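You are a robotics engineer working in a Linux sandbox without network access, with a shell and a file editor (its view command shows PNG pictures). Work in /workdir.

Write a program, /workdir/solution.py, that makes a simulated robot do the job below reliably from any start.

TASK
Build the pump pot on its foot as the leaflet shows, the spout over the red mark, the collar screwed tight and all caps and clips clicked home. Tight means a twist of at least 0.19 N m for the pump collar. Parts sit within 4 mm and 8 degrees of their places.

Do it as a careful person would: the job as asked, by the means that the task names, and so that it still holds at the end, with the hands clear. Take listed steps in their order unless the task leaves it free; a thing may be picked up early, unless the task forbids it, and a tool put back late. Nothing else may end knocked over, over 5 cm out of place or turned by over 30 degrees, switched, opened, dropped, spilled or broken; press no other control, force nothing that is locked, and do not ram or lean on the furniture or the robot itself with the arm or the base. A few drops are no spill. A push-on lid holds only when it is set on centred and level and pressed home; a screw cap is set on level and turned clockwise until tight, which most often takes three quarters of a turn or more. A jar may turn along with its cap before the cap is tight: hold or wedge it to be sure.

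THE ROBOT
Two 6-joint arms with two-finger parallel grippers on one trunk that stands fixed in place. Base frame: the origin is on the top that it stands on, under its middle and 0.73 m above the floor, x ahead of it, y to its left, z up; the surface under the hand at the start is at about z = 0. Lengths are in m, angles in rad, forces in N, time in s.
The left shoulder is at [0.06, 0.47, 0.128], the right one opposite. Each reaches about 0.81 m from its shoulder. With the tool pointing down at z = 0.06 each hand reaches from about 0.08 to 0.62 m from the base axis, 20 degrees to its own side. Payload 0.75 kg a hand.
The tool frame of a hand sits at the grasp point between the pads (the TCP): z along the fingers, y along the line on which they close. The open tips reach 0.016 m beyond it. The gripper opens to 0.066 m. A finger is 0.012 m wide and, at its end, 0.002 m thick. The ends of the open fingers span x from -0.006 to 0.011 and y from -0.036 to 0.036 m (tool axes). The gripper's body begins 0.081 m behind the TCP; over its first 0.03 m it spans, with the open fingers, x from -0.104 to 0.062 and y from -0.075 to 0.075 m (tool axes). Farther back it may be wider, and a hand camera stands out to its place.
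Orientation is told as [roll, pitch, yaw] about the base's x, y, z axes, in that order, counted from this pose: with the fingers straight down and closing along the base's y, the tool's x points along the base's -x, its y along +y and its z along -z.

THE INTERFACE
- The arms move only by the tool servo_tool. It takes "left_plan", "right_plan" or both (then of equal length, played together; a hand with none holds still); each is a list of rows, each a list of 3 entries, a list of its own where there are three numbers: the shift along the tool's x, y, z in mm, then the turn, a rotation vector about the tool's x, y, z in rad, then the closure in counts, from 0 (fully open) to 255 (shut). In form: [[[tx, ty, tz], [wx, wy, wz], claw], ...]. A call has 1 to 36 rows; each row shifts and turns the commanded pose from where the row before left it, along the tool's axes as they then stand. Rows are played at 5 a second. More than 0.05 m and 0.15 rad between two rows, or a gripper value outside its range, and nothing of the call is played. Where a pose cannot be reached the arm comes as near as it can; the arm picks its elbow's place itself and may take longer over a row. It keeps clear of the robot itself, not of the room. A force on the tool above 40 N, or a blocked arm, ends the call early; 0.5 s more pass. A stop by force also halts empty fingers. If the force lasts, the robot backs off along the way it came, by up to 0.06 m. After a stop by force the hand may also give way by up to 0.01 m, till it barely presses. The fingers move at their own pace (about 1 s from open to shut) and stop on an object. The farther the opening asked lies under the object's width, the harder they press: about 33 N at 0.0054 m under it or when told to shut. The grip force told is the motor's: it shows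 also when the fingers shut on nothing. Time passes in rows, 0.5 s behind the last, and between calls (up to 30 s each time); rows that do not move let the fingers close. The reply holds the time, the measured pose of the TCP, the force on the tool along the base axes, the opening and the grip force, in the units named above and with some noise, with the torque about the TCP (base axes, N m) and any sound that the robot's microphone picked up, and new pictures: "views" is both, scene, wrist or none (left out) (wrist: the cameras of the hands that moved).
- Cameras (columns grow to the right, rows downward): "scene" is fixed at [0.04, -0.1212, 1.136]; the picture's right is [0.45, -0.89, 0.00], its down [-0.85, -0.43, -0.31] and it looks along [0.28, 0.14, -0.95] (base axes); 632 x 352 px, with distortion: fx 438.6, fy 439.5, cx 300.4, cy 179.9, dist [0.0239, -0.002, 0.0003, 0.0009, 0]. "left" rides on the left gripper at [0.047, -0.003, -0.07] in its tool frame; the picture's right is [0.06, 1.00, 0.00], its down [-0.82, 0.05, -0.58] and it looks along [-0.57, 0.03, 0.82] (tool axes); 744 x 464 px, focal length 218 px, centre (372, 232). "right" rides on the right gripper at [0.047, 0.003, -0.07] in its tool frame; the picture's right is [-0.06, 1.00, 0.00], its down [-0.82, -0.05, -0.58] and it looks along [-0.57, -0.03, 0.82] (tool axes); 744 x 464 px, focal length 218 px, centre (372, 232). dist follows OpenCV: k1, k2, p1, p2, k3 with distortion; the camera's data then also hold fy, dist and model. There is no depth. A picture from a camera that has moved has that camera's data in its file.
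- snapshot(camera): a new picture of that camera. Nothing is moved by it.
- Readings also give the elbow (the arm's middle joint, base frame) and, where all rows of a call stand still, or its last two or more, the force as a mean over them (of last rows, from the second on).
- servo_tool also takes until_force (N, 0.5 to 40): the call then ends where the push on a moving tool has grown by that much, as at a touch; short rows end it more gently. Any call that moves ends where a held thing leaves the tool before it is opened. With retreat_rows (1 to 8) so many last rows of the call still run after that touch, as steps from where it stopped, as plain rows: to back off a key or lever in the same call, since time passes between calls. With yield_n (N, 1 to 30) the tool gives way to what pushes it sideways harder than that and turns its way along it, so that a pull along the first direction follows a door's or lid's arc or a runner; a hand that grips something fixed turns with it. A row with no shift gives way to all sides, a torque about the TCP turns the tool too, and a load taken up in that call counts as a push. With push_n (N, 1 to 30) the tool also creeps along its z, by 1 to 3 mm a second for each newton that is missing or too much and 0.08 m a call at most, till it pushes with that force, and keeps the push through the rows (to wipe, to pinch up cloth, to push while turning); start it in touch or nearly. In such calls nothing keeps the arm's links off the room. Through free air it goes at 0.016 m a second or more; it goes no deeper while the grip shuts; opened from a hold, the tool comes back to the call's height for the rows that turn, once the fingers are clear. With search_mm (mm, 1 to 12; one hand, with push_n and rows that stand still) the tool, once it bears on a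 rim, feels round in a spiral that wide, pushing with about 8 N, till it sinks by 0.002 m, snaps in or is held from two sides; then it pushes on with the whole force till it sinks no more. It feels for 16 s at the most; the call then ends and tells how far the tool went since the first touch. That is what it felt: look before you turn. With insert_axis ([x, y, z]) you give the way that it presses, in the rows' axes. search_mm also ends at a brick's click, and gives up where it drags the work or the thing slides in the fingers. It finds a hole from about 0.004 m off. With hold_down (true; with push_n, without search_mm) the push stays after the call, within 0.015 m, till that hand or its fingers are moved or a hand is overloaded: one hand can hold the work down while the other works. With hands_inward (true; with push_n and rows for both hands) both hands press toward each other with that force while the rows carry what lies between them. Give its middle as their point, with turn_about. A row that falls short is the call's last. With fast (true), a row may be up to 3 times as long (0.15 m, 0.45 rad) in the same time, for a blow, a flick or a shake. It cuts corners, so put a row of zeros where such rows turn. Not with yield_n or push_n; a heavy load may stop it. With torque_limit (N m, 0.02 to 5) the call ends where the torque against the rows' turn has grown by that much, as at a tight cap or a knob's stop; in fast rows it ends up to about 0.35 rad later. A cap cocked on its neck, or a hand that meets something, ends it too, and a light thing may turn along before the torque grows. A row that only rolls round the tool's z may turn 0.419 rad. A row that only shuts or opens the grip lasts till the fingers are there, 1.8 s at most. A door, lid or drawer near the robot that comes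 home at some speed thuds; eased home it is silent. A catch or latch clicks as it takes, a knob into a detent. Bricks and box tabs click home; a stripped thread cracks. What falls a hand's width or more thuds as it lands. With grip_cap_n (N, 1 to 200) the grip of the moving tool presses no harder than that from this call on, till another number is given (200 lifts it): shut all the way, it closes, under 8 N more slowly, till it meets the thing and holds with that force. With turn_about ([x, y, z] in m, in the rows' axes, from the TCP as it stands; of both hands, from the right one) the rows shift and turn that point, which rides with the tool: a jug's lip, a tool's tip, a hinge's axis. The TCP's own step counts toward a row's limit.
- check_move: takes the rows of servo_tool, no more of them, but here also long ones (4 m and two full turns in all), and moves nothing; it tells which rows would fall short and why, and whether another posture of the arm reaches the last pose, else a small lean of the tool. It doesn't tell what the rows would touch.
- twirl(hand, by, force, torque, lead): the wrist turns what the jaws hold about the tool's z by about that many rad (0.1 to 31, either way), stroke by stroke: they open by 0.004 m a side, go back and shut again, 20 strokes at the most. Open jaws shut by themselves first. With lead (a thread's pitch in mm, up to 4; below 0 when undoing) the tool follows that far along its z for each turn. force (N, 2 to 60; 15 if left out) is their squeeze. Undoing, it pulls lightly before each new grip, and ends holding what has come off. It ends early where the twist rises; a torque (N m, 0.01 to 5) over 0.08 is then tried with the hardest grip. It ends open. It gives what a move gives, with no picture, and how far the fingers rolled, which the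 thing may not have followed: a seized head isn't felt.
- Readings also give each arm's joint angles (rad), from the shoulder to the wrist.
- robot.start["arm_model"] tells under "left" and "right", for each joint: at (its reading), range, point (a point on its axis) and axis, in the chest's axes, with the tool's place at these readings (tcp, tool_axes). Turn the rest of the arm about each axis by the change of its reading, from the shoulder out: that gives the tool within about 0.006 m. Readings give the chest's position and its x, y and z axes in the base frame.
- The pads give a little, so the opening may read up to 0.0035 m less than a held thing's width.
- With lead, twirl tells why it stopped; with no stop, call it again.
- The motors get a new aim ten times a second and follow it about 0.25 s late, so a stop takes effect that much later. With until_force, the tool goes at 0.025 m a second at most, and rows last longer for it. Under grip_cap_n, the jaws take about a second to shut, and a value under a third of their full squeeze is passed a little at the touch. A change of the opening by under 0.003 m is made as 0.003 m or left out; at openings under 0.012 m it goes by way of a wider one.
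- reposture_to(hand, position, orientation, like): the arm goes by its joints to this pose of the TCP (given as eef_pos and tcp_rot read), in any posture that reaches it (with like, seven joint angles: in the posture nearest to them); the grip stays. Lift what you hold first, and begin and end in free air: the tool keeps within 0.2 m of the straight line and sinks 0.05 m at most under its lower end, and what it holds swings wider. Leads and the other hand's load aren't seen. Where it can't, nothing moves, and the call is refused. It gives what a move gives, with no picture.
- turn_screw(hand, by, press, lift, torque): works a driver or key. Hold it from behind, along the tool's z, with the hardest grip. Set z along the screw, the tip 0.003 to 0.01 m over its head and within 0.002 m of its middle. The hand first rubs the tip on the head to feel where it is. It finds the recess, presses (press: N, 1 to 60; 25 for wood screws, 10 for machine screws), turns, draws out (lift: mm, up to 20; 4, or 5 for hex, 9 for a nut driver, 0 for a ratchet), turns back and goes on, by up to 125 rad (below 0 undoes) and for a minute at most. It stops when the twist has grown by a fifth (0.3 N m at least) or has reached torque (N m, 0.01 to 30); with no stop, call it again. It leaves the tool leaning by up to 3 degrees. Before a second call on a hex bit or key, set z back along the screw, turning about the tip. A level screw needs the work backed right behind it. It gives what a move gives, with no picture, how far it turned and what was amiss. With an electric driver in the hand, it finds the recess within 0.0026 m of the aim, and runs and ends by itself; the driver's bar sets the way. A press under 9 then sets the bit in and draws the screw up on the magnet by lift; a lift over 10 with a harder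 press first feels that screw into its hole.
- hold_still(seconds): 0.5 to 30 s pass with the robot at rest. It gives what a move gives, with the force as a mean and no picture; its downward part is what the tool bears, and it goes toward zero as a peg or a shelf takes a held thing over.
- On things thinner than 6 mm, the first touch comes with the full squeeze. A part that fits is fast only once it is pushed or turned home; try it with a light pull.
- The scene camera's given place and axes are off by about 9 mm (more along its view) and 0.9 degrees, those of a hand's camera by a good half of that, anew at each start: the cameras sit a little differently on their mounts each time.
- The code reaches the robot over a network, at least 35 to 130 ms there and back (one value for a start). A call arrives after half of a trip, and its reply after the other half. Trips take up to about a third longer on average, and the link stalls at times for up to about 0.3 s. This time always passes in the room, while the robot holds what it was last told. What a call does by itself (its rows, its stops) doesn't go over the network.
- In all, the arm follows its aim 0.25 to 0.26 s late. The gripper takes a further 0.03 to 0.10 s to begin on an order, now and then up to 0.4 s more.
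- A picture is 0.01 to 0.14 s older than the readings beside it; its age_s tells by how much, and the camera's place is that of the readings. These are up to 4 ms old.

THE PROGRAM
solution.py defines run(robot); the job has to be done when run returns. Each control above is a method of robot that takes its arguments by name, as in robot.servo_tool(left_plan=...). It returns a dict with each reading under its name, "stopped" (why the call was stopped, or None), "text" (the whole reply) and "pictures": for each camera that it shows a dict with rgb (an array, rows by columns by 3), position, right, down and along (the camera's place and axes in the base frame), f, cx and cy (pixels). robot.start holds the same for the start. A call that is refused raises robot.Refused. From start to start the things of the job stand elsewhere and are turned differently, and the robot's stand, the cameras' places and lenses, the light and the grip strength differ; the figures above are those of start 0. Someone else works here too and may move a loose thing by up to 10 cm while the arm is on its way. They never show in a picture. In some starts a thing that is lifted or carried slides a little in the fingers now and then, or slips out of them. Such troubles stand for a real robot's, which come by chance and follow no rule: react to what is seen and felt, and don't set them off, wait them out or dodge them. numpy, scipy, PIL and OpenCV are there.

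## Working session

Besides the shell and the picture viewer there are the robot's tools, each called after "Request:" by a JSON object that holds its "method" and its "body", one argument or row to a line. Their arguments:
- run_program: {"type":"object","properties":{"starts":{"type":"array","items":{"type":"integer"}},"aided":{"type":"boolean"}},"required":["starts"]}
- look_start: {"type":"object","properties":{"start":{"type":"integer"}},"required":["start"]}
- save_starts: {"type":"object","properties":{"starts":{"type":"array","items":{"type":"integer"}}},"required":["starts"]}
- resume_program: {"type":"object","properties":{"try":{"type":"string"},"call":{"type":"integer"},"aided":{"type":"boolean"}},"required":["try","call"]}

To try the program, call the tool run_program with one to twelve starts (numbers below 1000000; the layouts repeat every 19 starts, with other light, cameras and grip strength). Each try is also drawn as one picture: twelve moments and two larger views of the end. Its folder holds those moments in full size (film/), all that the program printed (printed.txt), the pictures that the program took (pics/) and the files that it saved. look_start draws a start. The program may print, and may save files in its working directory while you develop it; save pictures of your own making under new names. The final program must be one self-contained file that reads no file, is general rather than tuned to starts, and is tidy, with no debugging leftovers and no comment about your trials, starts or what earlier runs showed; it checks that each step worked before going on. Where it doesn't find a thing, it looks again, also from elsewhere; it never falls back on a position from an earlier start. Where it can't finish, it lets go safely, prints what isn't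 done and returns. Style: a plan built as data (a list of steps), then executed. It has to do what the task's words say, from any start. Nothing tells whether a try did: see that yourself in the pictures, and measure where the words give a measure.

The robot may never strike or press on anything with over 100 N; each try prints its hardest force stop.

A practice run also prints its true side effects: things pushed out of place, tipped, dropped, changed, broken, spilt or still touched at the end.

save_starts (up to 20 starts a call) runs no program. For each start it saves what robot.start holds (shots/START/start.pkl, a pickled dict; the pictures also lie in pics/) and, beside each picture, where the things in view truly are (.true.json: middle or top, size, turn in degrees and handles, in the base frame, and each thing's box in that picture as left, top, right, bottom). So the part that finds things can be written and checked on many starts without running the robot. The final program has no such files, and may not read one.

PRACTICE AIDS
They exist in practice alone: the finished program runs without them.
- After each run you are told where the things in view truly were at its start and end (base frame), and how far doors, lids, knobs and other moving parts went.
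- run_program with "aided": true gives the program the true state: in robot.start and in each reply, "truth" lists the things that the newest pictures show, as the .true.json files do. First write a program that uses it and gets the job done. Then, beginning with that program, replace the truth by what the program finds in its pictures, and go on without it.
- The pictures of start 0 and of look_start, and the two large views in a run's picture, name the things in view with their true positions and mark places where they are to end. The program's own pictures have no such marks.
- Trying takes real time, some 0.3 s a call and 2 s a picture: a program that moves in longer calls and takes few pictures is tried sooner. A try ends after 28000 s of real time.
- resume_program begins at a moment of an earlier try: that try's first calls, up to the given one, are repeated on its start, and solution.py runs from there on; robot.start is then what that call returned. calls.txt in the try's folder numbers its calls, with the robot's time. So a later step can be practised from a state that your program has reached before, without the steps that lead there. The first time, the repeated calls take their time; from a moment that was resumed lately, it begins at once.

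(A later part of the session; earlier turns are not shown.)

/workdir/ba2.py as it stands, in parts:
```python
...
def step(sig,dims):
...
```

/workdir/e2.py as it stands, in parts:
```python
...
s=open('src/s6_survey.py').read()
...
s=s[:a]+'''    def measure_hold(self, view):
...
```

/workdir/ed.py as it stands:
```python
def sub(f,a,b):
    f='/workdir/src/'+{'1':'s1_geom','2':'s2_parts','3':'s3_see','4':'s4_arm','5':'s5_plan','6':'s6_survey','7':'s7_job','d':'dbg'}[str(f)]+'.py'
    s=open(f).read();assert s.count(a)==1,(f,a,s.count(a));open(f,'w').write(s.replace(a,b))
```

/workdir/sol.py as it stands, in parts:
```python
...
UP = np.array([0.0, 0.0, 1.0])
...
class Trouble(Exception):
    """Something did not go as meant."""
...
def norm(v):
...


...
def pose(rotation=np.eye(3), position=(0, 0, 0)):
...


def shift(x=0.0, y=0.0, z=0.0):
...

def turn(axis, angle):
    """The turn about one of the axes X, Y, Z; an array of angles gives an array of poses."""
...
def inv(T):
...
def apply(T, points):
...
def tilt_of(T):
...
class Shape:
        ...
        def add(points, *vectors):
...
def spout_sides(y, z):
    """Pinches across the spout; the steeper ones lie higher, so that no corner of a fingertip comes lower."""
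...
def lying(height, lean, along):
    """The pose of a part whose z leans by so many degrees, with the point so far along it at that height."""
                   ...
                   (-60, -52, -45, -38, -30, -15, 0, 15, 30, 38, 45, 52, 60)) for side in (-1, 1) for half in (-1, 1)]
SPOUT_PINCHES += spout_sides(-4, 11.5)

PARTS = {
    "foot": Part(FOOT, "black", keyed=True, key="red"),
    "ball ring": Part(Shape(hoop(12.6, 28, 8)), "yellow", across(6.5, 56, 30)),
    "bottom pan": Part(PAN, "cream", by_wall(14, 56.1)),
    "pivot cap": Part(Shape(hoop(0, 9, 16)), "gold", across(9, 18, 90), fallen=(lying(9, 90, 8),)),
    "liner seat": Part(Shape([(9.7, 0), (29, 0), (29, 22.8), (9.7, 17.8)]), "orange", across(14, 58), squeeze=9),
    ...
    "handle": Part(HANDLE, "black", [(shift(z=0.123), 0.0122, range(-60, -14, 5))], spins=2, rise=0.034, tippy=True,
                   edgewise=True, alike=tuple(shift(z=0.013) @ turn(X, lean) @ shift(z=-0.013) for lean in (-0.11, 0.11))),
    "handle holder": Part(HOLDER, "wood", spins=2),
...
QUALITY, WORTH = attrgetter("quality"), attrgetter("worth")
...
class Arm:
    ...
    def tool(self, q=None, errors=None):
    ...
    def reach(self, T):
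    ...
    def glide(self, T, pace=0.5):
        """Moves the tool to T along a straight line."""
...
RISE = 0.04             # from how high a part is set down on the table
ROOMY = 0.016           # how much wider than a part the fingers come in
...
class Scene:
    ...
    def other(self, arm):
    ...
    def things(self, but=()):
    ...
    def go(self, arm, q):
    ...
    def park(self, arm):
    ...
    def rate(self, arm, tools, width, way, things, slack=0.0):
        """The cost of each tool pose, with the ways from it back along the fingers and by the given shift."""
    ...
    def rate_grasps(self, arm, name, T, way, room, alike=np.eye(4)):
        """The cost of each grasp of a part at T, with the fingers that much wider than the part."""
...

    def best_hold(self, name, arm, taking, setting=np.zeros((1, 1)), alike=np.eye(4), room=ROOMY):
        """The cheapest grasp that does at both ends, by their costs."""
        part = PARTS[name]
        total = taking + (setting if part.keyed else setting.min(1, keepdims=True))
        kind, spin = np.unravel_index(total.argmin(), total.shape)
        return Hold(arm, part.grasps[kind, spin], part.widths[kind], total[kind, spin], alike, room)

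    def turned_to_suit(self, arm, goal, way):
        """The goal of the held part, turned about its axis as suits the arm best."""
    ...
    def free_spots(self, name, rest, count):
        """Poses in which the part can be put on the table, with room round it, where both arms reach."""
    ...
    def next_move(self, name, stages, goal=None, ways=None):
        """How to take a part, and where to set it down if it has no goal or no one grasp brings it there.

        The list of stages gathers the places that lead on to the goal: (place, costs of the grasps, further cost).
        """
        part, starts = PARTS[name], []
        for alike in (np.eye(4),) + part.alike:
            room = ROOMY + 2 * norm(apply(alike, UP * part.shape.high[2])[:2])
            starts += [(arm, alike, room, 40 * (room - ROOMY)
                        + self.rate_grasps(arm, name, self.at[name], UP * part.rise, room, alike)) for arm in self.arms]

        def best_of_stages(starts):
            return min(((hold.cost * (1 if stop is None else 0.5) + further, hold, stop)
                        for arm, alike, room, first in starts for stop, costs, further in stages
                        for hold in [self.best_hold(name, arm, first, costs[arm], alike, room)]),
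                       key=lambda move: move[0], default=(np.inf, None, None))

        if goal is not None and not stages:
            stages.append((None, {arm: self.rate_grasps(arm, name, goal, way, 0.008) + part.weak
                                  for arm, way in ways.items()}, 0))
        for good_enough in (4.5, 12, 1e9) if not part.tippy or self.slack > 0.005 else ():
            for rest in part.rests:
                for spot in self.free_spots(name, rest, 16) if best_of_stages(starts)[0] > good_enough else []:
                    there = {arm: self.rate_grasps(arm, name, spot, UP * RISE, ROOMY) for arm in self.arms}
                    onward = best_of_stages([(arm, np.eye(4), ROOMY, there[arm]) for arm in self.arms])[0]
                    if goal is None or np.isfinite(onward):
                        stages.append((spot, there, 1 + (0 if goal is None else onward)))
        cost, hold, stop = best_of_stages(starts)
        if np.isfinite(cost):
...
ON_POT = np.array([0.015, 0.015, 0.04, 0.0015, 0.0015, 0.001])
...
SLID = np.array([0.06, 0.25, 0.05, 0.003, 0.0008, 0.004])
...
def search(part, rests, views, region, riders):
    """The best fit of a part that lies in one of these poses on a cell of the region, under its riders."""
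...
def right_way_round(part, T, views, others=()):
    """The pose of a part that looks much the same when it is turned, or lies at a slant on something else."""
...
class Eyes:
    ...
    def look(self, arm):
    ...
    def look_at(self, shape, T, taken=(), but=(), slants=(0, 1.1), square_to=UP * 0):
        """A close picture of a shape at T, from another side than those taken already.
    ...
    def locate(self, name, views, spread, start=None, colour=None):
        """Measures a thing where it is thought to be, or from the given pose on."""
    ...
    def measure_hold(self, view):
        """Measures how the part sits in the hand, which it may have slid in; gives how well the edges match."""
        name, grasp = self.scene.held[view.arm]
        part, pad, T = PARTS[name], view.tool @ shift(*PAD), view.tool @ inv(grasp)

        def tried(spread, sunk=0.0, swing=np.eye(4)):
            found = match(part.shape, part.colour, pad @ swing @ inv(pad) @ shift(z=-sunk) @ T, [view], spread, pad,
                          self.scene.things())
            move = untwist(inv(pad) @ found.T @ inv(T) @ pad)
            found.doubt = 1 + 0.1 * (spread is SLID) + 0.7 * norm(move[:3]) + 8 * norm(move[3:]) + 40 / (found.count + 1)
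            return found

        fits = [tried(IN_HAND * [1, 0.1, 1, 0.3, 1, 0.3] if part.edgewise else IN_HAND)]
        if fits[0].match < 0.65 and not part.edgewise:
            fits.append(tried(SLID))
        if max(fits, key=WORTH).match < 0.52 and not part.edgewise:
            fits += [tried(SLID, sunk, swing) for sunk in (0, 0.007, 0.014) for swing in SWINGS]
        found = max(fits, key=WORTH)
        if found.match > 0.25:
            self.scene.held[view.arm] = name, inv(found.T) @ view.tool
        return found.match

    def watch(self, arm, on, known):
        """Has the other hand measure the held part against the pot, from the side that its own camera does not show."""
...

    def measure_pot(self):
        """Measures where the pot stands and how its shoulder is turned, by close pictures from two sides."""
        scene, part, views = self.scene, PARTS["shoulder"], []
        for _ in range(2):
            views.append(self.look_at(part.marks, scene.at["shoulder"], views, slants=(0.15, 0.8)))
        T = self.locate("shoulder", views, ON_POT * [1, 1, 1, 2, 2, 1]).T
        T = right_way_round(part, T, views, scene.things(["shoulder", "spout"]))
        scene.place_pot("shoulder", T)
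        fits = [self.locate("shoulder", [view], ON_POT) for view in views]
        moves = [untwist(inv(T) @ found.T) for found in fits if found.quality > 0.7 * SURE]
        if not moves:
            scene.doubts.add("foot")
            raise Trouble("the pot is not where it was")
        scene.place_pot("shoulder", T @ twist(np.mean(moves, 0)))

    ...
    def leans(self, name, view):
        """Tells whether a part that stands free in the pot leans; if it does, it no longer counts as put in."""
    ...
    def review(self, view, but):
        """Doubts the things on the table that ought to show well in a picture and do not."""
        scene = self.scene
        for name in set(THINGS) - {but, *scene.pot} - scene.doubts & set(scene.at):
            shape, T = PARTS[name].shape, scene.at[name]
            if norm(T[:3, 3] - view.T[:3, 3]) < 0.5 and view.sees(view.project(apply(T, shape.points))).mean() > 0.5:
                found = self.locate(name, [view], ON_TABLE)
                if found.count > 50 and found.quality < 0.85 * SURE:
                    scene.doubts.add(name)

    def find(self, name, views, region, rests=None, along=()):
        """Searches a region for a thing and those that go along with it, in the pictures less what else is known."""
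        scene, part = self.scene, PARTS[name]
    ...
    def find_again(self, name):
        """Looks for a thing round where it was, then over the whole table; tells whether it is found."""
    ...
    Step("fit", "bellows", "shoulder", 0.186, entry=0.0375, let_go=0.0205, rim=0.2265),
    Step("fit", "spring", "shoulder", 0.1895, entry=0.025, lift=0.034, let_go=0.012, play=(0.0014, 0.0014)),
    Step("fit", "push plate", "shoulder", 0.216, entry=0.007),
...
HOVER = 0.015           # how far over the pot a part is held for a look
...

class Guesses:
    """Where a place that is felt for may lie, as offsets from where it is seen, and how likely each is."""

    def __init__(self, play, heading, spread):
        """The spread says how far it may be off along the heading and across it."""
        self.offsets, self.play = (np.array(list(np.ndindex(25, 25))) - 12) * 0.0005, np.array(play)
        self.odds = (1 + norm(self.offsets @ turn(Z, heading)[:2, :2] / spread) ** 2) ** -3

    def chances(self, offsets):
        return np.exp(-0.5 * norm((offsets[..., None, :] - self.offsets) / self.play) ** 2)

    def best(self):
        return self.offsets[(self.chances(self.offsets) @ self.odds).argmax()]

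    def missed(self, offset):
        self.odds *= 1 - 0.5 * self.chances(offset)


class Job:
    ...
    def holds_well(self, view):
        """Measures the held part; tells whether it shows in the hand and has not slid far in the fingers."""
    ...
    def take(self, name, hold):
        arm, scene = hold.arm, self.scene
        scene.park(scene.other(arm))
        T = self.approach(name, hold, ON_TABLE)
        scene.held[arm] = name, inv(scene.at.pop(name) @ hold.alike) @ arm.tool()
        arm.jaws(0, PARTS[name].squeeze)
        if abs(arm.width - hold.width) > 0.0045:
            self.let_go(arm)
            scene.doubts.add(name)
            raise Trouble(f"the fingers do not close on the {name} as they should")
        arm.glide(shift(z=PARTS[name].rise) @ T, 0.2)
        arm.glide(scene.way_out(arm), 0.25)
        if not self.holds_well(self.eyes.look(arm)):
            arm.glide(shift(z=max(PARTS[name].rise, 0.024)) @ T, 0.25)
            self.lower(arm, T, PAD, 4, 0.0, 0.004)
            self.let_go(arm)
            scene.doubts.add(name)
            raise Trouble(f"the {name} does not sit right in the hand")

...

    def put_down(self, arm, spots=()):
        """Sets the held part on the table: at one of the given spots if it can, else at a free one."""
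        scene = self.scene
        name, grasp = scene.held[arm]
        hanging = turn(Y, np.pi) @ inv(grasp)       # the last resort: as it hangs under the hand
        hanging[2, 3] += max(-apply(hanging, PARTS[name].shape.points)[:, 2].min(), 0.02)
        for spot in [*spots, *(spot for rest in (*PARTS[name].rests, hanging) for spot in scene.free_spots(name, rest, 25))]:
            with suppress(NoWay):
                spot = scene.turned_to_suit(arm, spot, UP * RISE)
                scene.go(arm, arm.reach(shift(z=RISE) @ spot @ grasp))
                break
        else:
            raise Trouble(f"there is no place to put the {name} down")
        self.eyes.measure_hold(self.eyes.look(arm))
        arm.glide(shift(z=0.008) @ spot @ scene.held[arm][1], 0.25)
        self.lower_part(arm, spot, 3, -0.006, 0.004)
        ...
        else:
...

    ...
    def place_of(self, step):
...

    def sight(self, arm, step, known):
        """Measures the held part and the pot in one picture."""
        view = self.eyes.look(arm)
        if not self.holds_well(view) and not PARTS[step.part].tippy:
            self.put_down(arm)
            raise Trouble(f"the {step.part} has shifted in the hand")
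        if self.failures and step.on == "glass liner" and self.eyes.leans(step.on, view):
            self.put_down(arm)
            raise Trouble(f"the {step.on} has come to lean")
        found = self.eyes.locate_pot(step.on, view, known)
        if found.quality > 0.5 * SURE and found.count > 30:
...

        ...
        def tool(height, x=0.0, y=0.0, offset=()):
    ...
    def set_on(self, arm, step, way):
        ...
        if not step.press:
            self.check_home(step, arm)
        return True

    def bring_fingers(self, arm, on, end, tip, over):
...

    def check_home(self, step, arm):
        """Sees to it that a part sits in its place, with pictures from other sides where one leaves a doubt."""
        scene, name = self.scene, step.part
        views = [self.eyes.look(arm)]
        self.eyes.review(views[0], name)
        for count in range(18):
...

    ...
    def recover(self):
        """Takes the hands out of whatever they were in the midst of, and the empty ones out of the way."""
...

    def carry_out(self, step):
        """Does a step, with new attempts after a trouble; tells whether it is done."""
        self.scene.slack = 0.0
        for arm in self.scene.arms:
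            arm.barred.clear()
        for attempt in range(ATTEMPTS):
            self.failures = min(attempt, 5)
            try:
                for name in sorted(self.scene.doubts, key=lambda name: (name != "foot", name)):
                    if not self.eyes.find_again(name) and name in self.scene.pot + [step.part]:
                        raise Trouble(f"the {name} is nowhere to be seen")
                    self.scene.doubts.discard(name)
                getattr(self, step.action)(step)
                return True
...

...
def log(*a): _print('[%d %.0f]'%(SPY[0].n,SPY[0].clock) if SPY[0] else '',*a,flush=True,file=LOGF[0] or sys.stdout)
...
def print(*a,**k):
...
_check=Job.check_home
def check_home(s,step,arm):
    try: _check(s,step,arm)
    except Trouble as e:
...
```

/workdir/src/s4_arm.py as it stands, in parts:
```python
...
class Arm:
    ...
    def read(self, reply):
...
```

```bash
cd /workdir; python - <<'E'
import glob,re
W={};S=[]
for f in sorted(glob.glob('runs/04[01]_start*/log.txt')+glob.glob('runs/039_start*/log.txt')):
    L=open(f).read().split('\n');part=None;last=None;lw=None;nm=None
    for i,l in enumerate(L):
        m=re.search(r'===== \d+ \w+ (.*)',l)
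        if m: part=m.group(1)
        m=re.search(r'next_move (.*?) (left|right) w(\d+)',l)
        if m: nm=(m.group(1),int(m.group(3)))
        m=re.search(r'\] jaws \w+ ([\d.]+)',l)
        if m:
            lw=float(m.group(1))
            if part in('spring','bellows','riser tube') and last is not None: S.append((part,last,f[5:17]));last=None
        if 'fit take' in l and 'fit take' not in L[i-1] and nm: W.setdefault(nm,[]).append(lw)
        m=re.search(r'\] lower 4 \[\s*(\S+)\s+(\S+)\s+([-\d.]+)\s*\]',l)
        if m: last=float(m.group(3))
        if '=====' in l: last=None
for k,v in sorted(W.items()): print(k,len(v),min(v),sorted(v)[len(v)//2],sorted(v)[-2:])
for p in('spring','bellows','riser tube'): print(p,sorted(s[1] for s in S if s[0]==p))
E
cat src/s3_see.py | sed -n 100,199p; sed -n 1,30p src/s1_geom.py; sed -n 283,298p src/s7_job.py
```

```text
('ball ring', 56) 36 54.2 54.4 [54.8, 54.9]
('bellows', 49) 31 47.7 48.0 [48.4, 48.4]
('bottom pan', 3) 36 2.7 3.0 [3.3, 3.3]
('collar', 60) 39 57.7 58.8 [63.2, 63.4]
('glass liner', 42) 37 40.9 41.1 [41.4, 41.5]
('handle', 12) 28 12.7 12.9 [13.0, 13.1]
('liner seat', 58) 36 54.7 55.7 [56.1, 56.3]
('neck seal', 3) 63 4.8 5.5 [6.2, 6.2]
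('pivot cap', 18) 36 16.6 16.8 [17.0, 17.0]
('press cap', 42) 29 40.5 40.7 [41.0, 41.0]
('push plate', 30) 30 28.1 28.4 [28.5, 28.6]
('riser tube', 8) 9 6.4 6.5 [6.5, 6.6]
('riser tube', 47) 36 44.8 45.1 [45.5, 45.5]
('shoulder', 56) 33 55.6 55.9 [56.2, 56.2]
('spout', 13) 43 12.8 12.8 [13.0, 13.0]
('spout', 18) 14 18.7 18.9 [18.9, 19.0]
('spout', 53) 33 52.6 52.8 [52.9, 52.9]
('spring', 21) 34 19.8 20.2 [20.5, 20.5]
('steel jacket', 3) 72 2.3 3.0 [4.2, 4.2]
('trim band', 3) 39 2.3 2.6 [3.0, 7.4]
spring [-5.5, -1.1, -1.0, -0.9, -0.8, -0.7, -0.6, -0.6, -0.6, -0.6, -0.6, -0.5, -0.5, -0.3, -0.3, -0.1, 0.1, 0.1, 0.3, 0.4, 0.5, 0.5, 0.6, 0.6, 0.7, 0.7, 0.7, 0.9, 6.8, 12.3]
bellows [-0.5, 0.6, 1.0, 1.4, 1.6, 1.8, 1.9, 2.0, 2.2, 2.3, 2.5, 2.6, 2.7, 3.2, 3.2, 3.6, 3.7, 3.9, 3.9, 3.9, 3.9, 4.1, 4.1, 4.2, 4.3, 4.6, 4.8, 5.2, 5.9, 6.6]
riser tube [-2.5, -1.6, -1.6, -1.4, -1.4, -1.2, -1.0, -1.0, -0.9, -0.9, -0.9, -0.8, -0.7, -0.6, -0.6, -0.5, -0.4, -0.3, -0.3, -0.2, -0.0, 0.2, 0.4, 0.4, 0.5, 0.5, 0.5, 0.6, 0.8, 1.0, 1.3, 1.5, 2.5]
        return apply(T, points), uv, across_edge, rim

    def sample(self, image, uv):
        flat = uv.reshape(len(uv), -1, 2).astype(np.float32)
        values = cv2.remap(image, flat, None, cv2.INTER_CUBIC, borderMode=cv2.BORDER_REPLICATE)
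        return values.reshape(uv.shape[:-1] + image.shape[2:])

    def steps(self, uv, normals, reach):
        """The steps in colour along each normal, every half pixel out to the reach: offsets and strengths."""
        d = np.arange(-reach - 1.25, reach + 1.3, 0.5)
        beside = np.array([-1.3, 0, 1.3])[:, None] * (normals[:, ::-1] * [1, -1])[:, None, None]
        colours = self.sample(self.rgb.astype(np.float32),
                              uv[:, None, None] + d[:, None, None] * normals[:, None, None] + beside).mean(2)
        rise = norm(colours[:, 3:] - colours[:, :-3])
        before, here, after = rise[:, :-2], rise[:, 1:-1], rise[:, 2:]
        peak = (here > before) & (here >= after)
        offsets = d[1:-4] + 0.75 + 0.25 * peak * (before - after) / np.minimum(before - 2 * here + after, -1e-6)
        contrast = here / (6 + 0.1 * colours.mean(2)[:, 2:-3])
        return offsets, peak * contrast ** 2 / (1 + contrast ** 2)

    def gradients(self, points, normals):
        """How many pixels each edge point moves along its normal for a shift of 1 m along each base axis."""
        local = apply(inv(self.T), points)
        slope = np.c_[normals, -(normals * local[:, :2]).sum(1) / local[:, 2]] * self.f / local[:, 2:]
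        return slope @ self.T[:3, :3].T


def nearest_steps(offsets, strengths, blur):
    """For every place along each normal: the step that draws an edge there most, and its strength."""
    count = offsets.shape[1]
    best, drawn, strength = np.zeros(offsets.shape), offsets.copy(), np.zeros(offsets.shape)
    for k in range(-min(int(5 * blur), count - 1), min(int(5 * blur), count - 1) + 1):
        here, there = np.s_[:, max(-k, 0):count - max(k, 0)], np.s_[:, max(k, 0):count + min(k, 0)]
        pull = strengths[there] * np.exp(-0.5 * (k / 2 / blur) ** 2)
        wins = pull > best[here]
        for table, value in ((best, pull), (drawn, offsets[there]), (strength, strengths[there])):
            np.copyto(table[here], value, where=wins)
    return drawn, strength


@dataclass
class Fit:
    T: np.ndarray
    match: float = 0.0      # the share of the edges that the pictures bear out
    count: int = 0          # how many edge points were in view
    colour: float = 0.0     # the share of them that have the part's colour
    doubt: float = 1.0      # how much better than a likely pose this one has to fit

    @property
    def quality(self):
        return self.match * self.colour

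    @property
    def worth(self):
        return self.quality / self.doubt


QUALITY, WORTH = attrgetter("quality"), attrgetter("worth")


def fit(shape, T, views, spread, frame=None, others=()):
    """Moves a shape from T till its edges lie on those of the pictures.

    The spread says how far it may be off: three turns and three shifts in the given frame, or in the base's axes
    about its middle. Many guesses are drawn to the edges together, and the best one is kept. The outline may also
    swell a little, as blur makes it, so that the size that a thing shows in does not count for too much.
    """
    frame = pose(position=apply(T, shape.middle)) if frame is None else frame
    spread, state, result = np.r_[spread, SWELL], np.zeros(7), Fit(T)
    for guesses, scatter, farthest in ((150, 1.0, 36), (40, 0.3, 10), (1, 0.0, 4), (1, 0.0, 3)):
        moved, swell = frame @ twist((state * spread)[:6]), state[6] * SWELL
        seen = [(view, *view.outline(shape, moved @ inv(frame) @ T, others, 4.5 if guesses > 1 else 3.0))
                for view in views]
        seen = [(view, points, uv + swell * rim[:, None] * normals, normals, rim)
                for view, points, uv, normals, rim in seen if len(points) > 3]
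        if not seen:
            return Fit(T)
        slopes = np.vstack([view.gradients(points, normals) for view, points, _, normals, _ in seen]) @ frame[:3, :3]
        levers = (np.vstack([entry[1] for entry in seen]) - moved[:3, 3]) @ frame[:3, :3]
        J = np.c_[np.cross(levers, slopes), slopes, np.concatenate([entry[4] for entry in seen])] * spread
        reach = int(np.clip(2.5 * scatter * np.percentile(norm(J), 90) + 3, 3, farthest))
        offsets, strengths = map(np.vstack, zip(*(view.steps(uv, n, reach) for view, _, uv, n, _ in seen)))
        trust = min(1.0, 60 / len(J))
        tried = RANDOM.normal(0, scatter, (guesses, 7))
        tried[0] = 0
        products, rows = (J[:, :, None] * J[:, None]).reshape(-1, 49), np.arange(len(J))
        for blur in (min(reach / 4, 4.0), min(reach / 5, 2.2), 1.2 if guesses > 1 else 0.8):
            drawn, strength = nearest_steps(offsets, strengths, blur)
            for _ in range(3):
                at = tried @ J.T
                column = np.clip(2 * (at + reach) + 0.5, 0, 4 * reach).astype(int)
                miss = drawn[rows, column] - at
                weight = strength[rows, column] * np.exp(-0.5 * (miss / blur) ** 2)
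                score = weight.sum(1) * trust - 0.5 * ((state + tried) ** 2).sum(1)
                gain = trust * 2 / blur ** 2
                tried = tried + np.linalg.solve((weight @ products).reshape(-1, 7, 7) * gain + np.eye(7),
                                                ((weight * miss) @ J * gain - state - tried)[..., None])[..., 0]
        state = state + tried[score.argmax()]
        result = Fit(frame @ twist((state * spread)[:6]) @ inv(frame) @ T, weight[score.argmax()].mean(), len(J))
    return result
"""Builds the pump pot on its foot, in the order of the leaflet.

The arms first look over the table; the parts that they see also calibrate the arms and their cameras.
Then the steps of PLAN are carried out: each part is found, taken, measured in the hand, set in its place
and checked there. Poses are 4 x 4 matrices in the base frame; lengths are in m, those of shapes in mm.
"""
from contextlib import suppress
from copy import copy
from dataclasses import dataclass
from operator import attrgetter

import cv2
import numpy as np
from scipy.optimize import least_squares
from scipy.spatial import ConvexHull
from scipy.spatial.transform import Rotation

UP = np.array([0.0, 0.0, 1.0])
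X, Y, Z = 0, 1, 2
RANDOM = np.random.default_rng(0)


class Trouble(Exception):
    """Something did not go as meant."""


class NoWay(Trouble):
    """An arm cannot get where it is wanted; it has not moved."""


            eye = (scene.held[arm][1] @ arm.lens())[:, 3]
            spread = np.array((0.001, 0.002) if watched else (0.0028, 0.0015)) * (1 + self.failures / 4)
            guesses = Guesses(step.play, np.arctan2(eye[1], eye[0]), spread)
            for count in range(PECKS):
                if doubtful:
                    arm.glide(tool(entry + HOVER), 0.3)
                    self.sight(arm, step, known)
                    spun = inv(self.place_of(step)) @ scene.turned_to_suit(arm, goal(), way * UP)
                offset = guesses.best()
                arm.glide(tool(entry + 0.008, offset=offset), 0.25)
                if watched:
                    self.eyes.watch(arm, step.on, known)
                if self.peck(arm, step, goal(offset)):
                    return
                stop = (inv(goal()) @ arm.tool() @ inv(scene.held[arm][1]))[:3, 3]
                guesses.missed(offset)
```

```bash
cd /workdir; ls -d runs/03[5-9]_* runs/04* | wc -l; grep -h '!!' runs/03[5-9]_*/log.txt runs/04*/log.txt | sed 's/^\[[0-9 ]*\] !! //' | cut -c1-90 | sort | uniq -c | sort -rn | head -70; grep -n 'left the tool\|is empty' runs/03[5-9]_*/log.txt runs/04*/log.txt | cut -c1-170
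```

```text
84
     31 BUILT owed 0
     26 fit neck seal: the neck seal does not sit in its place
     13 fit handle: the handle is nowhere to be seen
     12 fit spout: the foot is nowhere to be seen
     11 fit trim band: the trim band is nowhere to be seen
     10 fit neck seal: the neck seal is nowhere to be seen
     10 BUILT
      6 fit spout: the spout does not go into its place
      6 fit riser tube: the riser tube is not where it was
      6 fit handle: the handle does not go into its place
      5 fit trim band: the trim band does not sit in its place
      5 fit steel jacket: the steel jacket is not where it was
      5 fit spout: something near the spout has been moved
      5 fit collar: the collar does not go into its place
      4 fit spring: the spring does not go into its place
      4 GAVE UP 9 fit neck seal
      3 fit spout: the spout is not where it was
      3 fit spout: the pot is not where it was
      3 fit riser tube: the fingers do not get round the riser tube
      3 fit neck seal: the pot is not where it was
      3 GAVE UP 12 fit spout
      2 fit trim band: the trim band does not sit right in the hand
      2 fit steel jacket: the right arm cannot reach that far
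      2 fit spring: the right arm cannot go that way
      2 fit spout: the right arm cannot reach that far
      2 fit spout: no hand can take the spout
      2 fit press cap: the press cap is not where it was
      2 fit neck seal: the right arm cannot go that way
      2 fit neck seal: the neck seal is not where it was
      2 fit handle: the handle has shifted in the hand
      2 fit collar: the right hand is empty
      2 fit bottom pan: the bottom pan is not where it was
      2 fit ball ring: the ball ring is not where it was
      2 GAVE UP 8 fit trim band
      2 GAVE UP 11 fit riser tube
      1 screw collar: the collar does not sit in its place
      1 fit trim band: the trim band is not where it was
      1 fit trim band: the left hand is empty
      1 fit steel jacket: the right hand is empty
      1 fit steel jacket: the left arm was stopped: stopped in row 17 (left hand): the force on th
      1 fit spring: the spring is not where it was
      1 fit spring: the right arm cannot reach that far
      1 fit spring: something near the spring has been moved
      1 fit spout: the right arm was stopped: stopped in row 15 (right hand): the force on the too
      1 fit spout: the right arm was stopped: stopped in row 11 (right hand): the force on the too
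      1 fit spout: the left arm did not get where it was sent
      1 fit spout: the left arm cannot reach that far
      1 fit spout: the left arm cannot go that way
      1 fit spout: no hand can bring the spout to its place
      1 fit shoulder: the shoulder is not where it was
      1 fit shoulder: the left hand is empty
      1 fit shoulder: something near the shoulder has been moved
      1 fit riser tube: the riser tube is nowhere to be seen
      1 fit riser tube: the right arm was stopped: stopped in row 1 (right hand): the force on the
      1 fit riser tube: the right arm did not get where it was sent
      1 fit riser tube: no finger gets at the riser tube
      1 fit push plate: the push plate is not where it was
      1 fit push plate: the push plate does not go into its place
      1 fit neck seal: no hand can take the neck seal
      1 fit liner seat: the fingers do not get round the liner seat
      1 fit liner seat: something near the liner seat has been moved
      1 fit handle: the left hand is empty
      1 fit handle: the foot is nowhere to be seen
      1 fit glass liner: the left hand is empty
      1 fit glass liner: the glass liner is not where it was
      1 fit glass liner: the glass liner does not sit right in the hand
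      1 fit glass liner: something near the glass liner has been moved
      1 fit collar: the right arm cannot reach that far
      1 fit collar: the pot is not where it was
      1 fit collar: the collar does not sit right in the hand
runs/036_start23/log.txt:523:[612 828]   >> stopped in row 5 (left hand): the held thing left the tool; the commanded pose is now the measured one
runs/036_start23/log.txt:524:[613 829] !! fit shoulder: the left hand is empty
runs/036_start32/log.txt:509:[642 764]   >> stopped in row 1 (right hand): the held thing left the tool; the commanded pose is now the measured one
runs/036_start32/log.txt:592:[655 794]   >> stopped in row 1 (right hand): the held thing left the tool; the commanded pose is now the measured one
runs/037_start8/log.txt:98:[123 194]   >> stopped in row 7 (left hand): the held thing left the tool; the commanded pose is now the measured one
runs/038_start7/log.txt:87:[116 195]   >> stopped in row 3 (left hand): the held thing left the tool; the commanded pose is now the measured one
runs/038_start7/log.txt:88:[117 196] !! TRIAL trouble 0 the left hand is empty [0.284, 0.033, 0.004] 0
runs/039_start61/log.txt:1132:[1079 1476]   >> stopped in row 15 (right hand): the held thing left the tool; the commanded pose is now the measured one
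runs/039_start61/log.txt:1133:[1080 1477] !! fit collar: the right hand is empty
runs/039_start67/log.txt:841:[1026 1333]   >> stopped in row 1 (right hand): the held thing left the tool; the commanded pose is now the measured one
runs/039_start67/log.txt:842:[1027 1334] !! fit collar: the right hand is empty
runs/039_start70/log.txt:252:[356 449]   >> stopped in row 12 (right hand): the held thing left the tool; the commanded pose is now the measured one
runs/039_start70/log.txt:253:[357 450] !! fit steel jacket: the right hand is empty
runs/040_start77/log.txt:177:[271 332]   >> stopped in row 8 (left hand): the held thing left the tool; the commanded pose is now the measured one
runs/040_start77/log.txt:178:[272 333] !! fit glass liner: the left hand is empty
runs/041_start103/log.txt:475:[529 670]   >> stopped in row 1 (left hand): the held thing left the tool; the commanded pose is now the measured one
runs/041_start103/log.txt:476:[530 671] !! fit trim band: the left hand is empty
runs/041_start109/log.txt:1160:[1628 1924]   >> stopped in row 12 (left hand): the held thing left the tool; the commanded pose is now the measured one
runs/041_start109/log.txt:1161:[1629 1924] !! fit handle: the left hand is empty
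runs/041_start113/log.txt:67:[144 231]   >> stopped in row 1 (left hand): the held thing left the tool; the commanded pose is now the measured one
runs/041_start113/log.txt:68:[145 232] !! fit bottom pan: the left hand is empty
```

```bash
cd /workdir; sed -n '1149,1166p' runs/041_start109/log.txt | cut -c1-220; ls runs/041_start109 | head -50; cat kin.py | head -80
```

```text
[1597 1890] ===== 21 fit handle
[1597 1890] next_move handle left w12 cost 1.8 pitch 30 stop None
[1598 1894] jaws left 28.1
[1601 1898] fit approach handle  m0.75 c0.92 n218 moved [ 0.1 -0.3 -0.2]° [ 0.4  2.8 -0.2]mm mid [473.5  99.4  71.3] tilt 0.2
[1601 1898] review 
[1609 1904] settle [ 1.  -1.6  0.5] 0.4°
[1610 1905] fit approach handle  m0.73 c0.96 n440 moved [-0.1  0.1  0.1]° [-0.7  0.3  0.1]mm mid [472.8  99.6  71.4] tilt 0.1
[1620 1913] settle [-0.1  0.3  0.4] 0.1°
[1621 1914] jaws left 13.0
[1626 1919] fit take handle hand m0.64 c0.86 n430 moved [-0.2  0.1 -0. ]° [-0.1 -1.3  0. ]mm mid [471.6 100.9 141.4] tilt 0.5
[1628 1924]   >> heard: thud, thud
[1628 1924]   >> stopped in row 12 (left hand): the held thing left the tool; the commanded pose is now the measured one
[1629 1924] !! fit handle: the left hand is empty
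[1656 1973] find handle m0.16 c0.48 [459.2 137.6  64. ] tilt 0 [0.473, 0.101, 0.072]
[1713 2060] find handle m0.15 c0.33 [221.5 623.   63.8] tilt 0 [0.496, 0.427, 0.007]
[1713 2060] !! fit handle: the handle is nowhere to be seen
[1722 2082] find handle m0.22 c0.40 [463.2 394.3  63.9] tilt 0 [0.496, 0.427, 0.007]
[1779 2170] find handle m0.30 c0.43 [ 157.6 -467.    64. ] tilt 1 [0.496, 0.427, 0.007]
calls.txt
ck_0.pkl
ck_1.pkl
ck_10.pkl
ck_11.pkl
ck_12.pkl
ck_13.pkl
ck_14.pkl
ck_15.pkl
ck_16.pkl
ck_17.pkl
ck_18.pkl
ck_19.pkl
ck_2.pkl
ck_20.pkl
ck_3.pkl
ck_4.pkl
ck_5.pkl
ck_6.pkl
ck_7.pkl
ck_8.pkl
ck_9.pkl
film
film.png
fits
log.txt
pics
printed.txt
solution.py
from sv import *
import sol,types
ST=dict(t=0,gap=9,turned=0)
def play(s,aims,*a_,**k):
    sc=JOB[0].scene;qs=np.array([a-s.sag-s.way*FRICTION if a is not s.aim else s.q for a in aims])
    ST['t']+=.65+.2*len(aims)
    if len(aims)>8 and ST.get('go'): ST['gap']=min(ST['gap'],sc.clearance(s,qs,sc.load(s)).min())
    if not ST.get('hold'): s.q=qs[-1]
    s.aim=aims[-1];s.width=max(FULL_OPEN*(1-s.claw/255),ST.get('w',{}).get(s,0));return {}
Arm.play=play;Arm.give=lambda *a:0*a[0].q
_jaws=Arm.jaws
def jaws(s,w,*a):
    if ST.get('screw') and w==0: ST['turned']+=1;s.torque=np.array([0,0,0.]);w=.058
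    ST['w']={};_jaws(s,w if w>0 else ST.get('tw',.012));ST['t']+=1
Arm.jaws=jaws
_nudge=Arm.nudge
def nudge(s,T,*a):
    _nudge(s,T,*a)
    if ST.get('screw'): s.torque=-s.tool()[:3,2]*(ST['turned']>10)*.7
Arm.nudge=nudge
_go=Scene.go
def go(s,arm,q):
    ST['go']=1
    try: _go(s,arm,q)
    finally: ST['go']=0
Scene.go=go
Eyes.look=lambda s,arm:types.SimpleNamespace(arm=arm,T=arm.tool()@arm.lens(),tool=arm.tool(),q=arm.q)
Eyes.review=lambda *a:None
def locate(s,name,views,spread,start=None,colour=None):
    T=s.scene.at[name] if start is None else start
    if ST.get('align') and name=='shoulder': ST['align']=0;T=T@turn(Z,.1)
    return Fit(T,1,500,1)
Eyes.locate=locate;Eyes.measure_hold=lambda s,v:1.
Eyes.locate_pot=lambda s,name,view,known:Fit(s.scene.at[name],1,500,1)
sol.match=lambda shape,colour,T,*a,**k:Fit(T,1,500,1)
sol.right_way_round=lambda part,T,*a:T
_la=Eyes.look_at
def la(s,shape,T,*a,**k):
    try: v=_la(s,shape,T,*a,**k)
    except NoWay: ST['mv'].append('NO VIEW');raise
    d=v.T[:3,3]-apply(T,shape.middle);ST['mv'].append('%s d%.0f s%.0f'%(v.arm.side[0],norm(d)*1e3,np.degrees(np.arccos(unit(d)[2]))));return v
Eyes.look_at=la
def lower(s,arm,T,*a):
    arm.nudge(T);arm.clicks+=a[1]>=9;ST['t']+=8;return 0
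Job.lower=lower
_take=Job.take
def take(s,name,hold):
    ST['tw']=hold.width;_take(s,name,hold);ST['tw']=.012;hold.arm.width=hold.width;ST['w']={hold.arm:hold.width};ST['mv'].append('%s%s %.1f p%.0f'%('' if name==ST['name'] else name+' ',hold.arm.side[0],hold.cost,np.degrees(np.pi-tilt_of(hold.grasp))))
Job.take=take
_bf=Job.bring_fingers
def bf(s,arm,on,end,*a):
    ST['mv'].append('%s lean %.2f q %s'%(arm.side[0],np.pi-tilt_of(end),arm.joints(end).round(1).tolist()));return _bf(s,arm,on,end,*a)
Job.bring_fingers=bf
from t9 import AX
def tell_ends(s,name):
    T=s.scene.at[name];V=[]
    for k in range(2): V.append(s.look_at(PARTS[name].shape,T,V,[name],(0,1.5),T[:3,2]))
    if not s.__dict__.get('told') and n in AX and np.cos(np.arctan2(T[1,2],T[0,2])-np.radians(AX[n]))<0: s.scene.at[name]=T@end_for_end(130)[0]
    s.told=1
Eyes.tell_ends=tell_ends
def tell_sides(s,name):
    V=[]
    for _ in range(2): V.append(s.look_at(PARTS[name].shape,s.scene.at[name],V,[name],(.5,1.3)))
Eyes.tell_sides=tell_sides
sol.log=lambda *a:None
JOB=[0]
for n in map(int,sys.argv[1:]):
    job,V,tr=loadscene(n);JOB[0]=job;[setattr(a,"clock",0) for a in job.scene.arms];ST.update(t=0,turned=0);del V
    for k,step in list(enumerate(PLAN))[1:]:
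        ST.update(gap=9,mv=[],name=step.part,screw=step.action=='screw',align=step.action=='align');t0=time.time()
        ok=job.carry_out(step)
        print(n,k,'%-12s'%step.part,'OK ' if ok else 'FAIL','f%d'%job.failures,ST['mv'],'gap %.0f'%(ST['gap']*1e3),'t%.0f'%ST['t'],'cpu %.1f'%(time.time()-t0),flush=True)
        if not ok:
            job.scene.held={};job.scene.at[step.part]=job.place_of(step);job.scene.pot.append(step.part)
            for a in job.scene.arms: a.q=a.home.copy()
```

```bash
cd /workdir; cp -r src src_bak10; cat > e42.py <<'E'
from ed import sub
# spring
sub(7,'''entry=0.025, lift=0.034, let_go=0.012, play=(0.0014, 0.0014)),''','''entry=0.025, lift=0.034, let_go=0.012, short=0.004,
         play=(0.0014, 0.0014)),''')
sub(7,'abs(arm.width - hold.width) > 0.0045','abs(arm.width - hold.width) > 0.004')
# swing
sub(7,'''        view = self.eyes.look(arm)
        if not self.holds_well(view) and not PARTS[step.part].tippy:
            self.put_down(arm)
            raise Trouble(f"the {step.part} has shifted in the hand")
        if self.failures and step.on == "glass liner" and self.eyes.leans(step.on, view):
            self.put_down(arm)
            raise Trouble(f"the {step.on} has come to lean")
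''','''        view, grasp = self.eyes.look(arm), self.scene.held[arm][1]
        steady = self.holds_well(view) and swing_between(grasp, self.scene.held[arm][1]) < 0.2
        if not steady and not PARTS[step.part].tippy:
            self.take_back(arm, step)
            raise Trouble(f"the {step.part} has shifted in the hand")
        if self.failures and step.on == "glass liner" and self.eyes.leans(step.on, view):
            self.take_back(arm, step)
            raise Trouble(f"the {step.on} has come to lean")
''')
sub(7,'''    def sight(self, arm, step, known):''','''    def take_back(self, arm, step):
        """Lifts the held part straight off the pot, and puts it back on the table."""
        height = (arm.tool() @ inv(self.scene.held[arm][1]))[2, 3] - step.height
        with suppress(NoWay):
            arm.glide(shift(z=max(max(step.lift, step.entry) + HOVER - height, 0.025)) @ arm.tool(), 0.25)
        self.put_down(arm)

    def sight(self, arm, step, known):''')
sub(7,'''class Guesses:''','''def swing_between(grasp, other):
    """How far a part's axis has turned in the fingers from one grasp to the other."""
    return norm(grasp[2, :3] - other[2, :3])


class Guesses:''')
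sub(7,'''    def put_down(self, arm, spots=()):
        """Sets the held part on the table: at one of the given spots if it can, else at a free one."""
        scene = self.scene
        name, grasp = scene.held[arm]
        hanging = turn(Y, np.pi) @ inv(grasp)       # the last resort: as it hangs under the hand
        hanging[2, 3] += max(-apply(hanging, PARTS[name].shape.points)[:, 2].min(), 0.02)
        for spot in [*spots, *(spot for rest in (*PARTS[name].rests, hanging) for spot in scene.free_spots(name, rest, 25))]:
            with suppress(NoWay):
                spot = scene.turned_to_suit(arm, spot, UP * RISE)
                scene.go(arm, arm.reach(shift(z=RISE) @ spot @ grasp))
                break
        else:
            raise Trouble(f"there is no place to put the {name} down")
        self.eyes.measure_hold(self.eyes.look(arm))
        arm.glide(''','''    def carry_to_table(self, arm, spots):
        """Brings the held part over one of the given spots if it can, else over a free one; gives that spot."""
        scene = self.scene
        name, grasp = scene.held[arm]
        hanging = turn(Y, np.pi) @ inv(grasp)       # the last resort: as it hangs under the hand
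        hanging[2, 3] += max(-apply(hanging, PARTS[name].shape.points)[:, 2].min(), 0.02)
        free = [spot for rest in (*PARTS[name].rests, hanging) for spot in scene.free_spots(name, rest, 25)]
        for spot in [*spots, *free]:
            with suppress(NoWay):
                spot = scene.turned_to_suit(arm, spot, UP * RISE)
                scene.go(arm, arm.reach(shift(z=RISE) @ spot @ grasp))
                return spot
        raise Trouble(f"there is no place to put the {name} down")

    def put_down(self, arm, spots=()):
        """Sets the held part on the table; if it has swung in the fingers on the way, the spot is chosen anew."""
        scene = self.scene
        for _ in range(3):
            (name, grasp), spot = scene.held[arm], self.carry_to_table(arm, spots)
            self.eyes.measure_hold(self.eyes.look(arm))
            if swing_between(grasp, scene.held[arm][1]) < 0.08:
                break
        arm.glide(''')
sub(6,'''        found = max(fits, key=WORTH)
        if found.match > 0.25:
            self.scene.held[view.arm] = name, inv(found.T) @ view.tool
        return found.match
''','''        found = max(fits, key=WORTH)
        seen = found.match * min(found.colour / 0.3, 1)
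        if seen > 0.25:
            self.scene.held[view.arm] = name, inv(found.T) @ view.tool
        return seen
''')
sub(6,'1 + 0.1 * (spread is SLID) + 0.7 * norm(move[:3]) + 8 * norm(move[3:]) + 40 / (found.count + 1)','''(1 + 0.13 * (spread is SLID) + 0.7 * norm(move[:3]) + 8 * norm(move[3:])
                           + 40 / (found.count + 1))''')
# spout tells the shoulder's front
sub(6,'''        T = right_way_round(part, T, views, scene.things(["shoulder", "spout"]))
''','''        T = right_way_round(part, T, views, scene.things(["shoulder", "spout"]))
        if "spout" in scene.pot:        # it tells the front from the back better than the shoulder's own blocks do
            T = max((T, T @ turn(Z, np.pi)), key=lambda way: self.spout_shows(way, views))
''')
sub(6,'''    def measure_pot(self):''','''    def spout_shows(self, shoulder, views):
        """How well the pictures bear out that the spout sits on a shoulder of that pose."""
        scene = self.scene
        found = self.locate("spout", views, ON_POT, shoulder @ inv(scene.at["shoulder"]) @ scene.at["spout"])
        return found.quality * found.count / (found.count + 30)

    def measure_pot(self):''')
# lost parts on the pot
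sub(7,'''            self.check_home(step, arm)
        return True''','''            self.check_home(step, self.eyes.look(arm))
        return True''')
sub(7,'''        self.check_home(step, arm)

    def align''','''        self.check_home(step, self.eyes.look(arm))

    def align''')
sub(7,'''    def check_home(self, step, arm):''','''    def check_home(self, step, view):''')
sub(7,'''        scene, name = self.scene, step.part
        views = [self.eyes.look(arm)]
        self.eyes.review(views[0], name)''','''        scene, name, views = self.scene, step.part, [view]
        self.eyes.review(view, name)''')
sub(7,'''                for name in sorted(self.scene.doubts, key=lambda name: (name != "foot", name)):
                    if not self.eyes.find_again(name) and name in self.scene.pot + [step.part]:
                        raise Trouble(f"the {name} is nowhere to be seen")
                    self.scene.doubts.discard(name)
''','''                self.settle_doubts(step)
''')
sub(7,'''    def carry_out(self, step):''','''    def settle_doubts(self, step):
        """Looks for the things that may have been moved: on the table, and the step's own part also on the pot."""
        scene = self.scene
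        for name in sorted(scene.doubts, key=lambda name: (name != "foot", name)):
            found = self.eyes.find_again(name)
            if not found and name in scene.pot:
                raise Trouble(f"the {name} is nowhere to be seen")
            scene.doubts.discard(name)
            if not found and name == step.part:
                scene.doubts.add(name)
                view = self.eyes.look_at(PARTS[name].shape, self.place_of(step), [], [name])
                scene.doubts.discard(name)
                self.check_home(step, view)

    def carry_out(self, step):''')
sub(7,'''        for arm in self.scene.arms:
            with suppress(Trouble):
                if arm in self.scene.held:
                    self.put_down(arm)
                self.scene.park(arm)
''','''        scene = self.scene
        for arm in scene.arms:
            for way in (self.put_down, self.put_down, self.let_go):
                try:
                    if arm in scene.held:
                        way(arm)
                except Trouble:
                    self.recover()
        self.recover()
''')
# a part on the pot: the fingers must shut on it alone
sub(5,'''            starts += [(arm, alike, room, 40 * (room - ROOMY)
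                        + self.rate_grasps(arm, name, self.at[name], UP * part.rise, room, alike)) for arm in self.arms]
''','''            starts += [(arm, alike, room, 40 * (room - ROOMY) + self.rate_closing(arm, name, alike)
                        + self.rate_grasps(arm, name, self.at[name], UP * part.rise, room, alike)) for arm in self.arms]
''')
sub(5,'''    def best_hold(self''','''    def rate_closing(self, arm, name, alike):
        """Bars the grasps of a thin wall in which the fingers would shut on a part of the pot as well."""
        part, T = PARTS[name], self.at[name]
        costs, thin = np.zeros(part.grasps.shape[:2]), part.widths < 0.005
        if thin.any() and norm((T - self.at["foot"])[:2, 3]) < 0.03:
            pot = [(PARTS[one].shape, self.at[one]) for one in self.pot]
            costs[thin] = 20 * np.isinf(self.rate(arm, T @ alike @ part.grasps[thin], 0.006, UP * 0, pot))
        return costs

    def best_hold(self''')
# fallen handle
sub(5,'''        for good_enough in (4.5, 12, 1e9) if not part.tippy or self.slack > 0.005 else ():''','''        by_stages = not part.tippy or self.slack > 0.005 or tilt_of(self.at[name]) > 0.5
        for good_enough in (4.5, 12, 1e9) if by_stages else ():''')
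sub(2,'''                   edgewise=True, alike=''','''                   weak_pinches=HANDLE_PINCHES, fallen=(turn(Z, -np.pi / 2) @ lying(6.1, 90, 64) @ turn(Z, np.pi / 2),),
                   edgewise=True, alike=''')
sub(2,'''SPOUT_PINCHES += spout_sides(-4, 11.5)
''','''SPOUT_PINCHES += spout_sides(-4, 11.5)
HANDLE_PINCHES = [(shift(0.04415, 0, 0.085) @ turn(Z, np.pi / 2) @ shift(x=0.003 * way), 0.0095, way * np.arange(40, 81, 10))
                  for way in (-1, 1)]
''')
sub('d','''def check_home(s,step,arm):
    try: _check(s,step,arm)''','''def check_home(s,step,arm):
    try: _check(s,step,arm)''')
E
python e42.py; cat src/s[0-9]*.py src/dbg.py > sol.py; cat rp.py | head -60; cat sv.py | head -40; sed -n 30,110p src/s1_geom.py
```

```text
# replay of saved fits
import sol,pickle,glob,cv2,numpy as np,os
from sol import *
def arm_of(d):
    a=Arm.__new__(Arm);a.side=d['side'];a.sign=-1 if a.side=='left' else 1;a.shoulder=np.array([.06,-.47*a.sign,.128]);a.errors=d['errors'];a.mount=d['mount'];a.table=d['table'];a.q=d['q'];a.width=d['width'];return a
def view_of(folder,d):
    return View(dict(rgb=cv2.imread(folder+'/v%s.png'%d['tag']),f=d['f'],cx=d['centre'][0]+.5,cy=d['centre'][1]+.5),arm_of(d),d['balls'])
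def loadfit(p):
    n,T,vs,spread,frame,others,R,t=pickle.load(open(p,'rb'))
    return n,T,[view_of(os.path.dirname(p),d) for d in vs],spread,frame,[(PARTS[k].shape,a) for k,a in others if k in PARTS],R,t
import json
def job_at(run,ck):
    class R: start={};Refused=Exception
    cwd=os.getcwd();os.chdir('/tmp');job=restore(R(),os.path.join(cwd,'runs',run,'ck_%s.pkl'%ck));os.chdir(cwd);sol.SPY[0]=None;sol.LOGF[0]=None;return job
def pic_view(job,path,width=.012):
    d=json.load(open(path+'.json'));arm=job.scene.arms[path.endswith('right')];d['rgb']=cv2.imread(path+'.png')[...,::-1].copy()
    arm.q=arm.solve(camera_pose(d)@inv(arm.mount));arm.width=width;o=job.scene.other(arm)
    balls=[np.column_stack(one.balls(one.q, hand_balls(one.width))) for one in (arm, o)]
    return View(d,arm,balls[0][:4])
def pics_after(run,call,n):
    L=sorted((int(os.path.basename(p).split('_')[0]),p[:-4]) for p in glob.glob('runs/%s/pics/*.png'%run));return [p for k,p in L if k>call][:n]
def pics_after_ck(job,run,n):
    L=pics_after(run,0,9999);cams=[(a.links(a.q)[2]@a.mount)[:3,3] for a in job.scene.arms if abs(a.q-a.home).max()>.1]
    k=max(i for i,p in enumerate(L) if min(norm(np.array(json.load(open(p+'.json'))['position'])-c) for c in cams)<.0006);return L[k+1:k+1+n]
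from sol import *
import glob
class R0:
    def __init__(s,n): s.start=pickle.load(open('shots/%d/start.pkl'%n,'rb'))
def load(n,skip=2):
    S=pickle.load(open(glob.glob('runs/02[78]_start%d/survey.pkl'%n)[0],'rb'));job=Job(R0(n));V=[]
    for d in S['V'][skip:]:
        arm=job.scene.arms[d['side']=='right'];o=job.scene.other(arm);arm.q=d['q'];arm.width=d['width'];o.q=o.home if arm.side=='right' or True else o.q
        balls=[np.column_stack(one.balls(one.q, hand_balls(one.width))) for one in (arm, o)]
        V.append(View(dict(rgb=d['rgb'],f=d['f'],cx=d['centre'][0]+.5,cy=d['centre'][1]+.5),arm,np.vstack([balls[0][:4],balls[1]])))
    for a in job.scene.arms: a.q=a.home.copy();a.aim=a.q.copy()
    return job,V,S['truth']
def sheet(ims,c,f='v/a.png'):
    ims=list(ims)
    while len(ims)%c: ims.append(np.zeros_like(ims[0]))
    cv2.imwrite(f,np.vstack([np.hstack(ims[i:i+c]) for i in range(0,len(ims),c)]))
def loadscene(n,views=False):
    job,V,tr=load(n);at,er,tb=pickle.load(open('v/scene%d.pkl'%n,'rb'));sc=job.scene;sc.at=at;sc.room=[(ROOM,at['shelf']),(LEAFLET,at['shelf'])]
    for a,e,t in zip(sc.arms,er,tb): a.errors=e;a.table=t
    if views:
        for v in V: v.orient()
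    return job,V,tr

class NoRoom(NoWay):
    """A hand has no room where it would have to let a part go."""


# ---------------------------------------------------------------- geometry

def norm(v):
    return np.sqrt((v * v).sum(-1))


def unit(v):
    return v / np.maximum(norm(v), 1e-12)[..., None]


def pose(rotation=np.eye(3), position=(0, 0, 0)):
    T = np.eye(4)
    T[:3, :3], T[:3, 3] = rotation, position
    return T


def shift(x=0.0, y=0.0, z=0.0):
    return pose(position=(x, y, z))


def turn(axis, angle):
    """The turn about one of the axes X, Y, Z; an array of angles gives an array of poses."""
    i, j = (axis + 1) % 3, (axis + 2) % 3
    T = np.zeros(np.shape(angle) + (4, 4))
    T[..., axis, axis] = T[..., 3, 3] = 1
    T[..., i, i] = T[..., j, j] = np.cos(angle)
    T[..., j, i] = np.sin(angle)
    T[..., i, j] = -T[..., j, i]
    return T


def inv(T):
    return np.linalg.inv(T)


def apply(T, points):
    return points @ T[:3, :3].T + T[:3, 3]


def twist(x):
    """The pose of a rotation vector and a shift, given as six numbers."""
    return pose(Rotation.from_rotvec(x[:3]).as_matrix(), x[3:])


def untwist(T):
    return np.r_[Rotation.from_matrix(T[:3, :3]).as_rotvec(), T[:3, 3]]


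def tilt_of(T):
    return np.arccos(np.clip(T[2, 2], -1, 1))


def yaw_of(T):
    return np.arctan2(T[1, 0] - T[0, 1], T[0, 0] + T[1, 1])


def wrap(angle):
    return (angle + np.pi) % (2 * np.pi) - np.pi


# ---------------------------------------------------------------- shapes

def box(x0, x1, y0, y1, z0, z1):
    return [(x, y, z) for x in (x0, x1) for y in (y0, y1) for z in (z0, z1)]


def prism(outline, half_width):
    return [(x, y, z) for x in (-half_width, half_width) for y, z in outline]


class Shape:
    """A profile of (r, z) points, anticlockwise, turned about z, and convex blocks given by their corners."""

    def __init__(self, profile=(), blocks=()):
        self.profile = np.array(profile, float).reshape(-1, 2) / 1000
        self.sides = np.roll(self.profile, -1, 0) - self.profile
```

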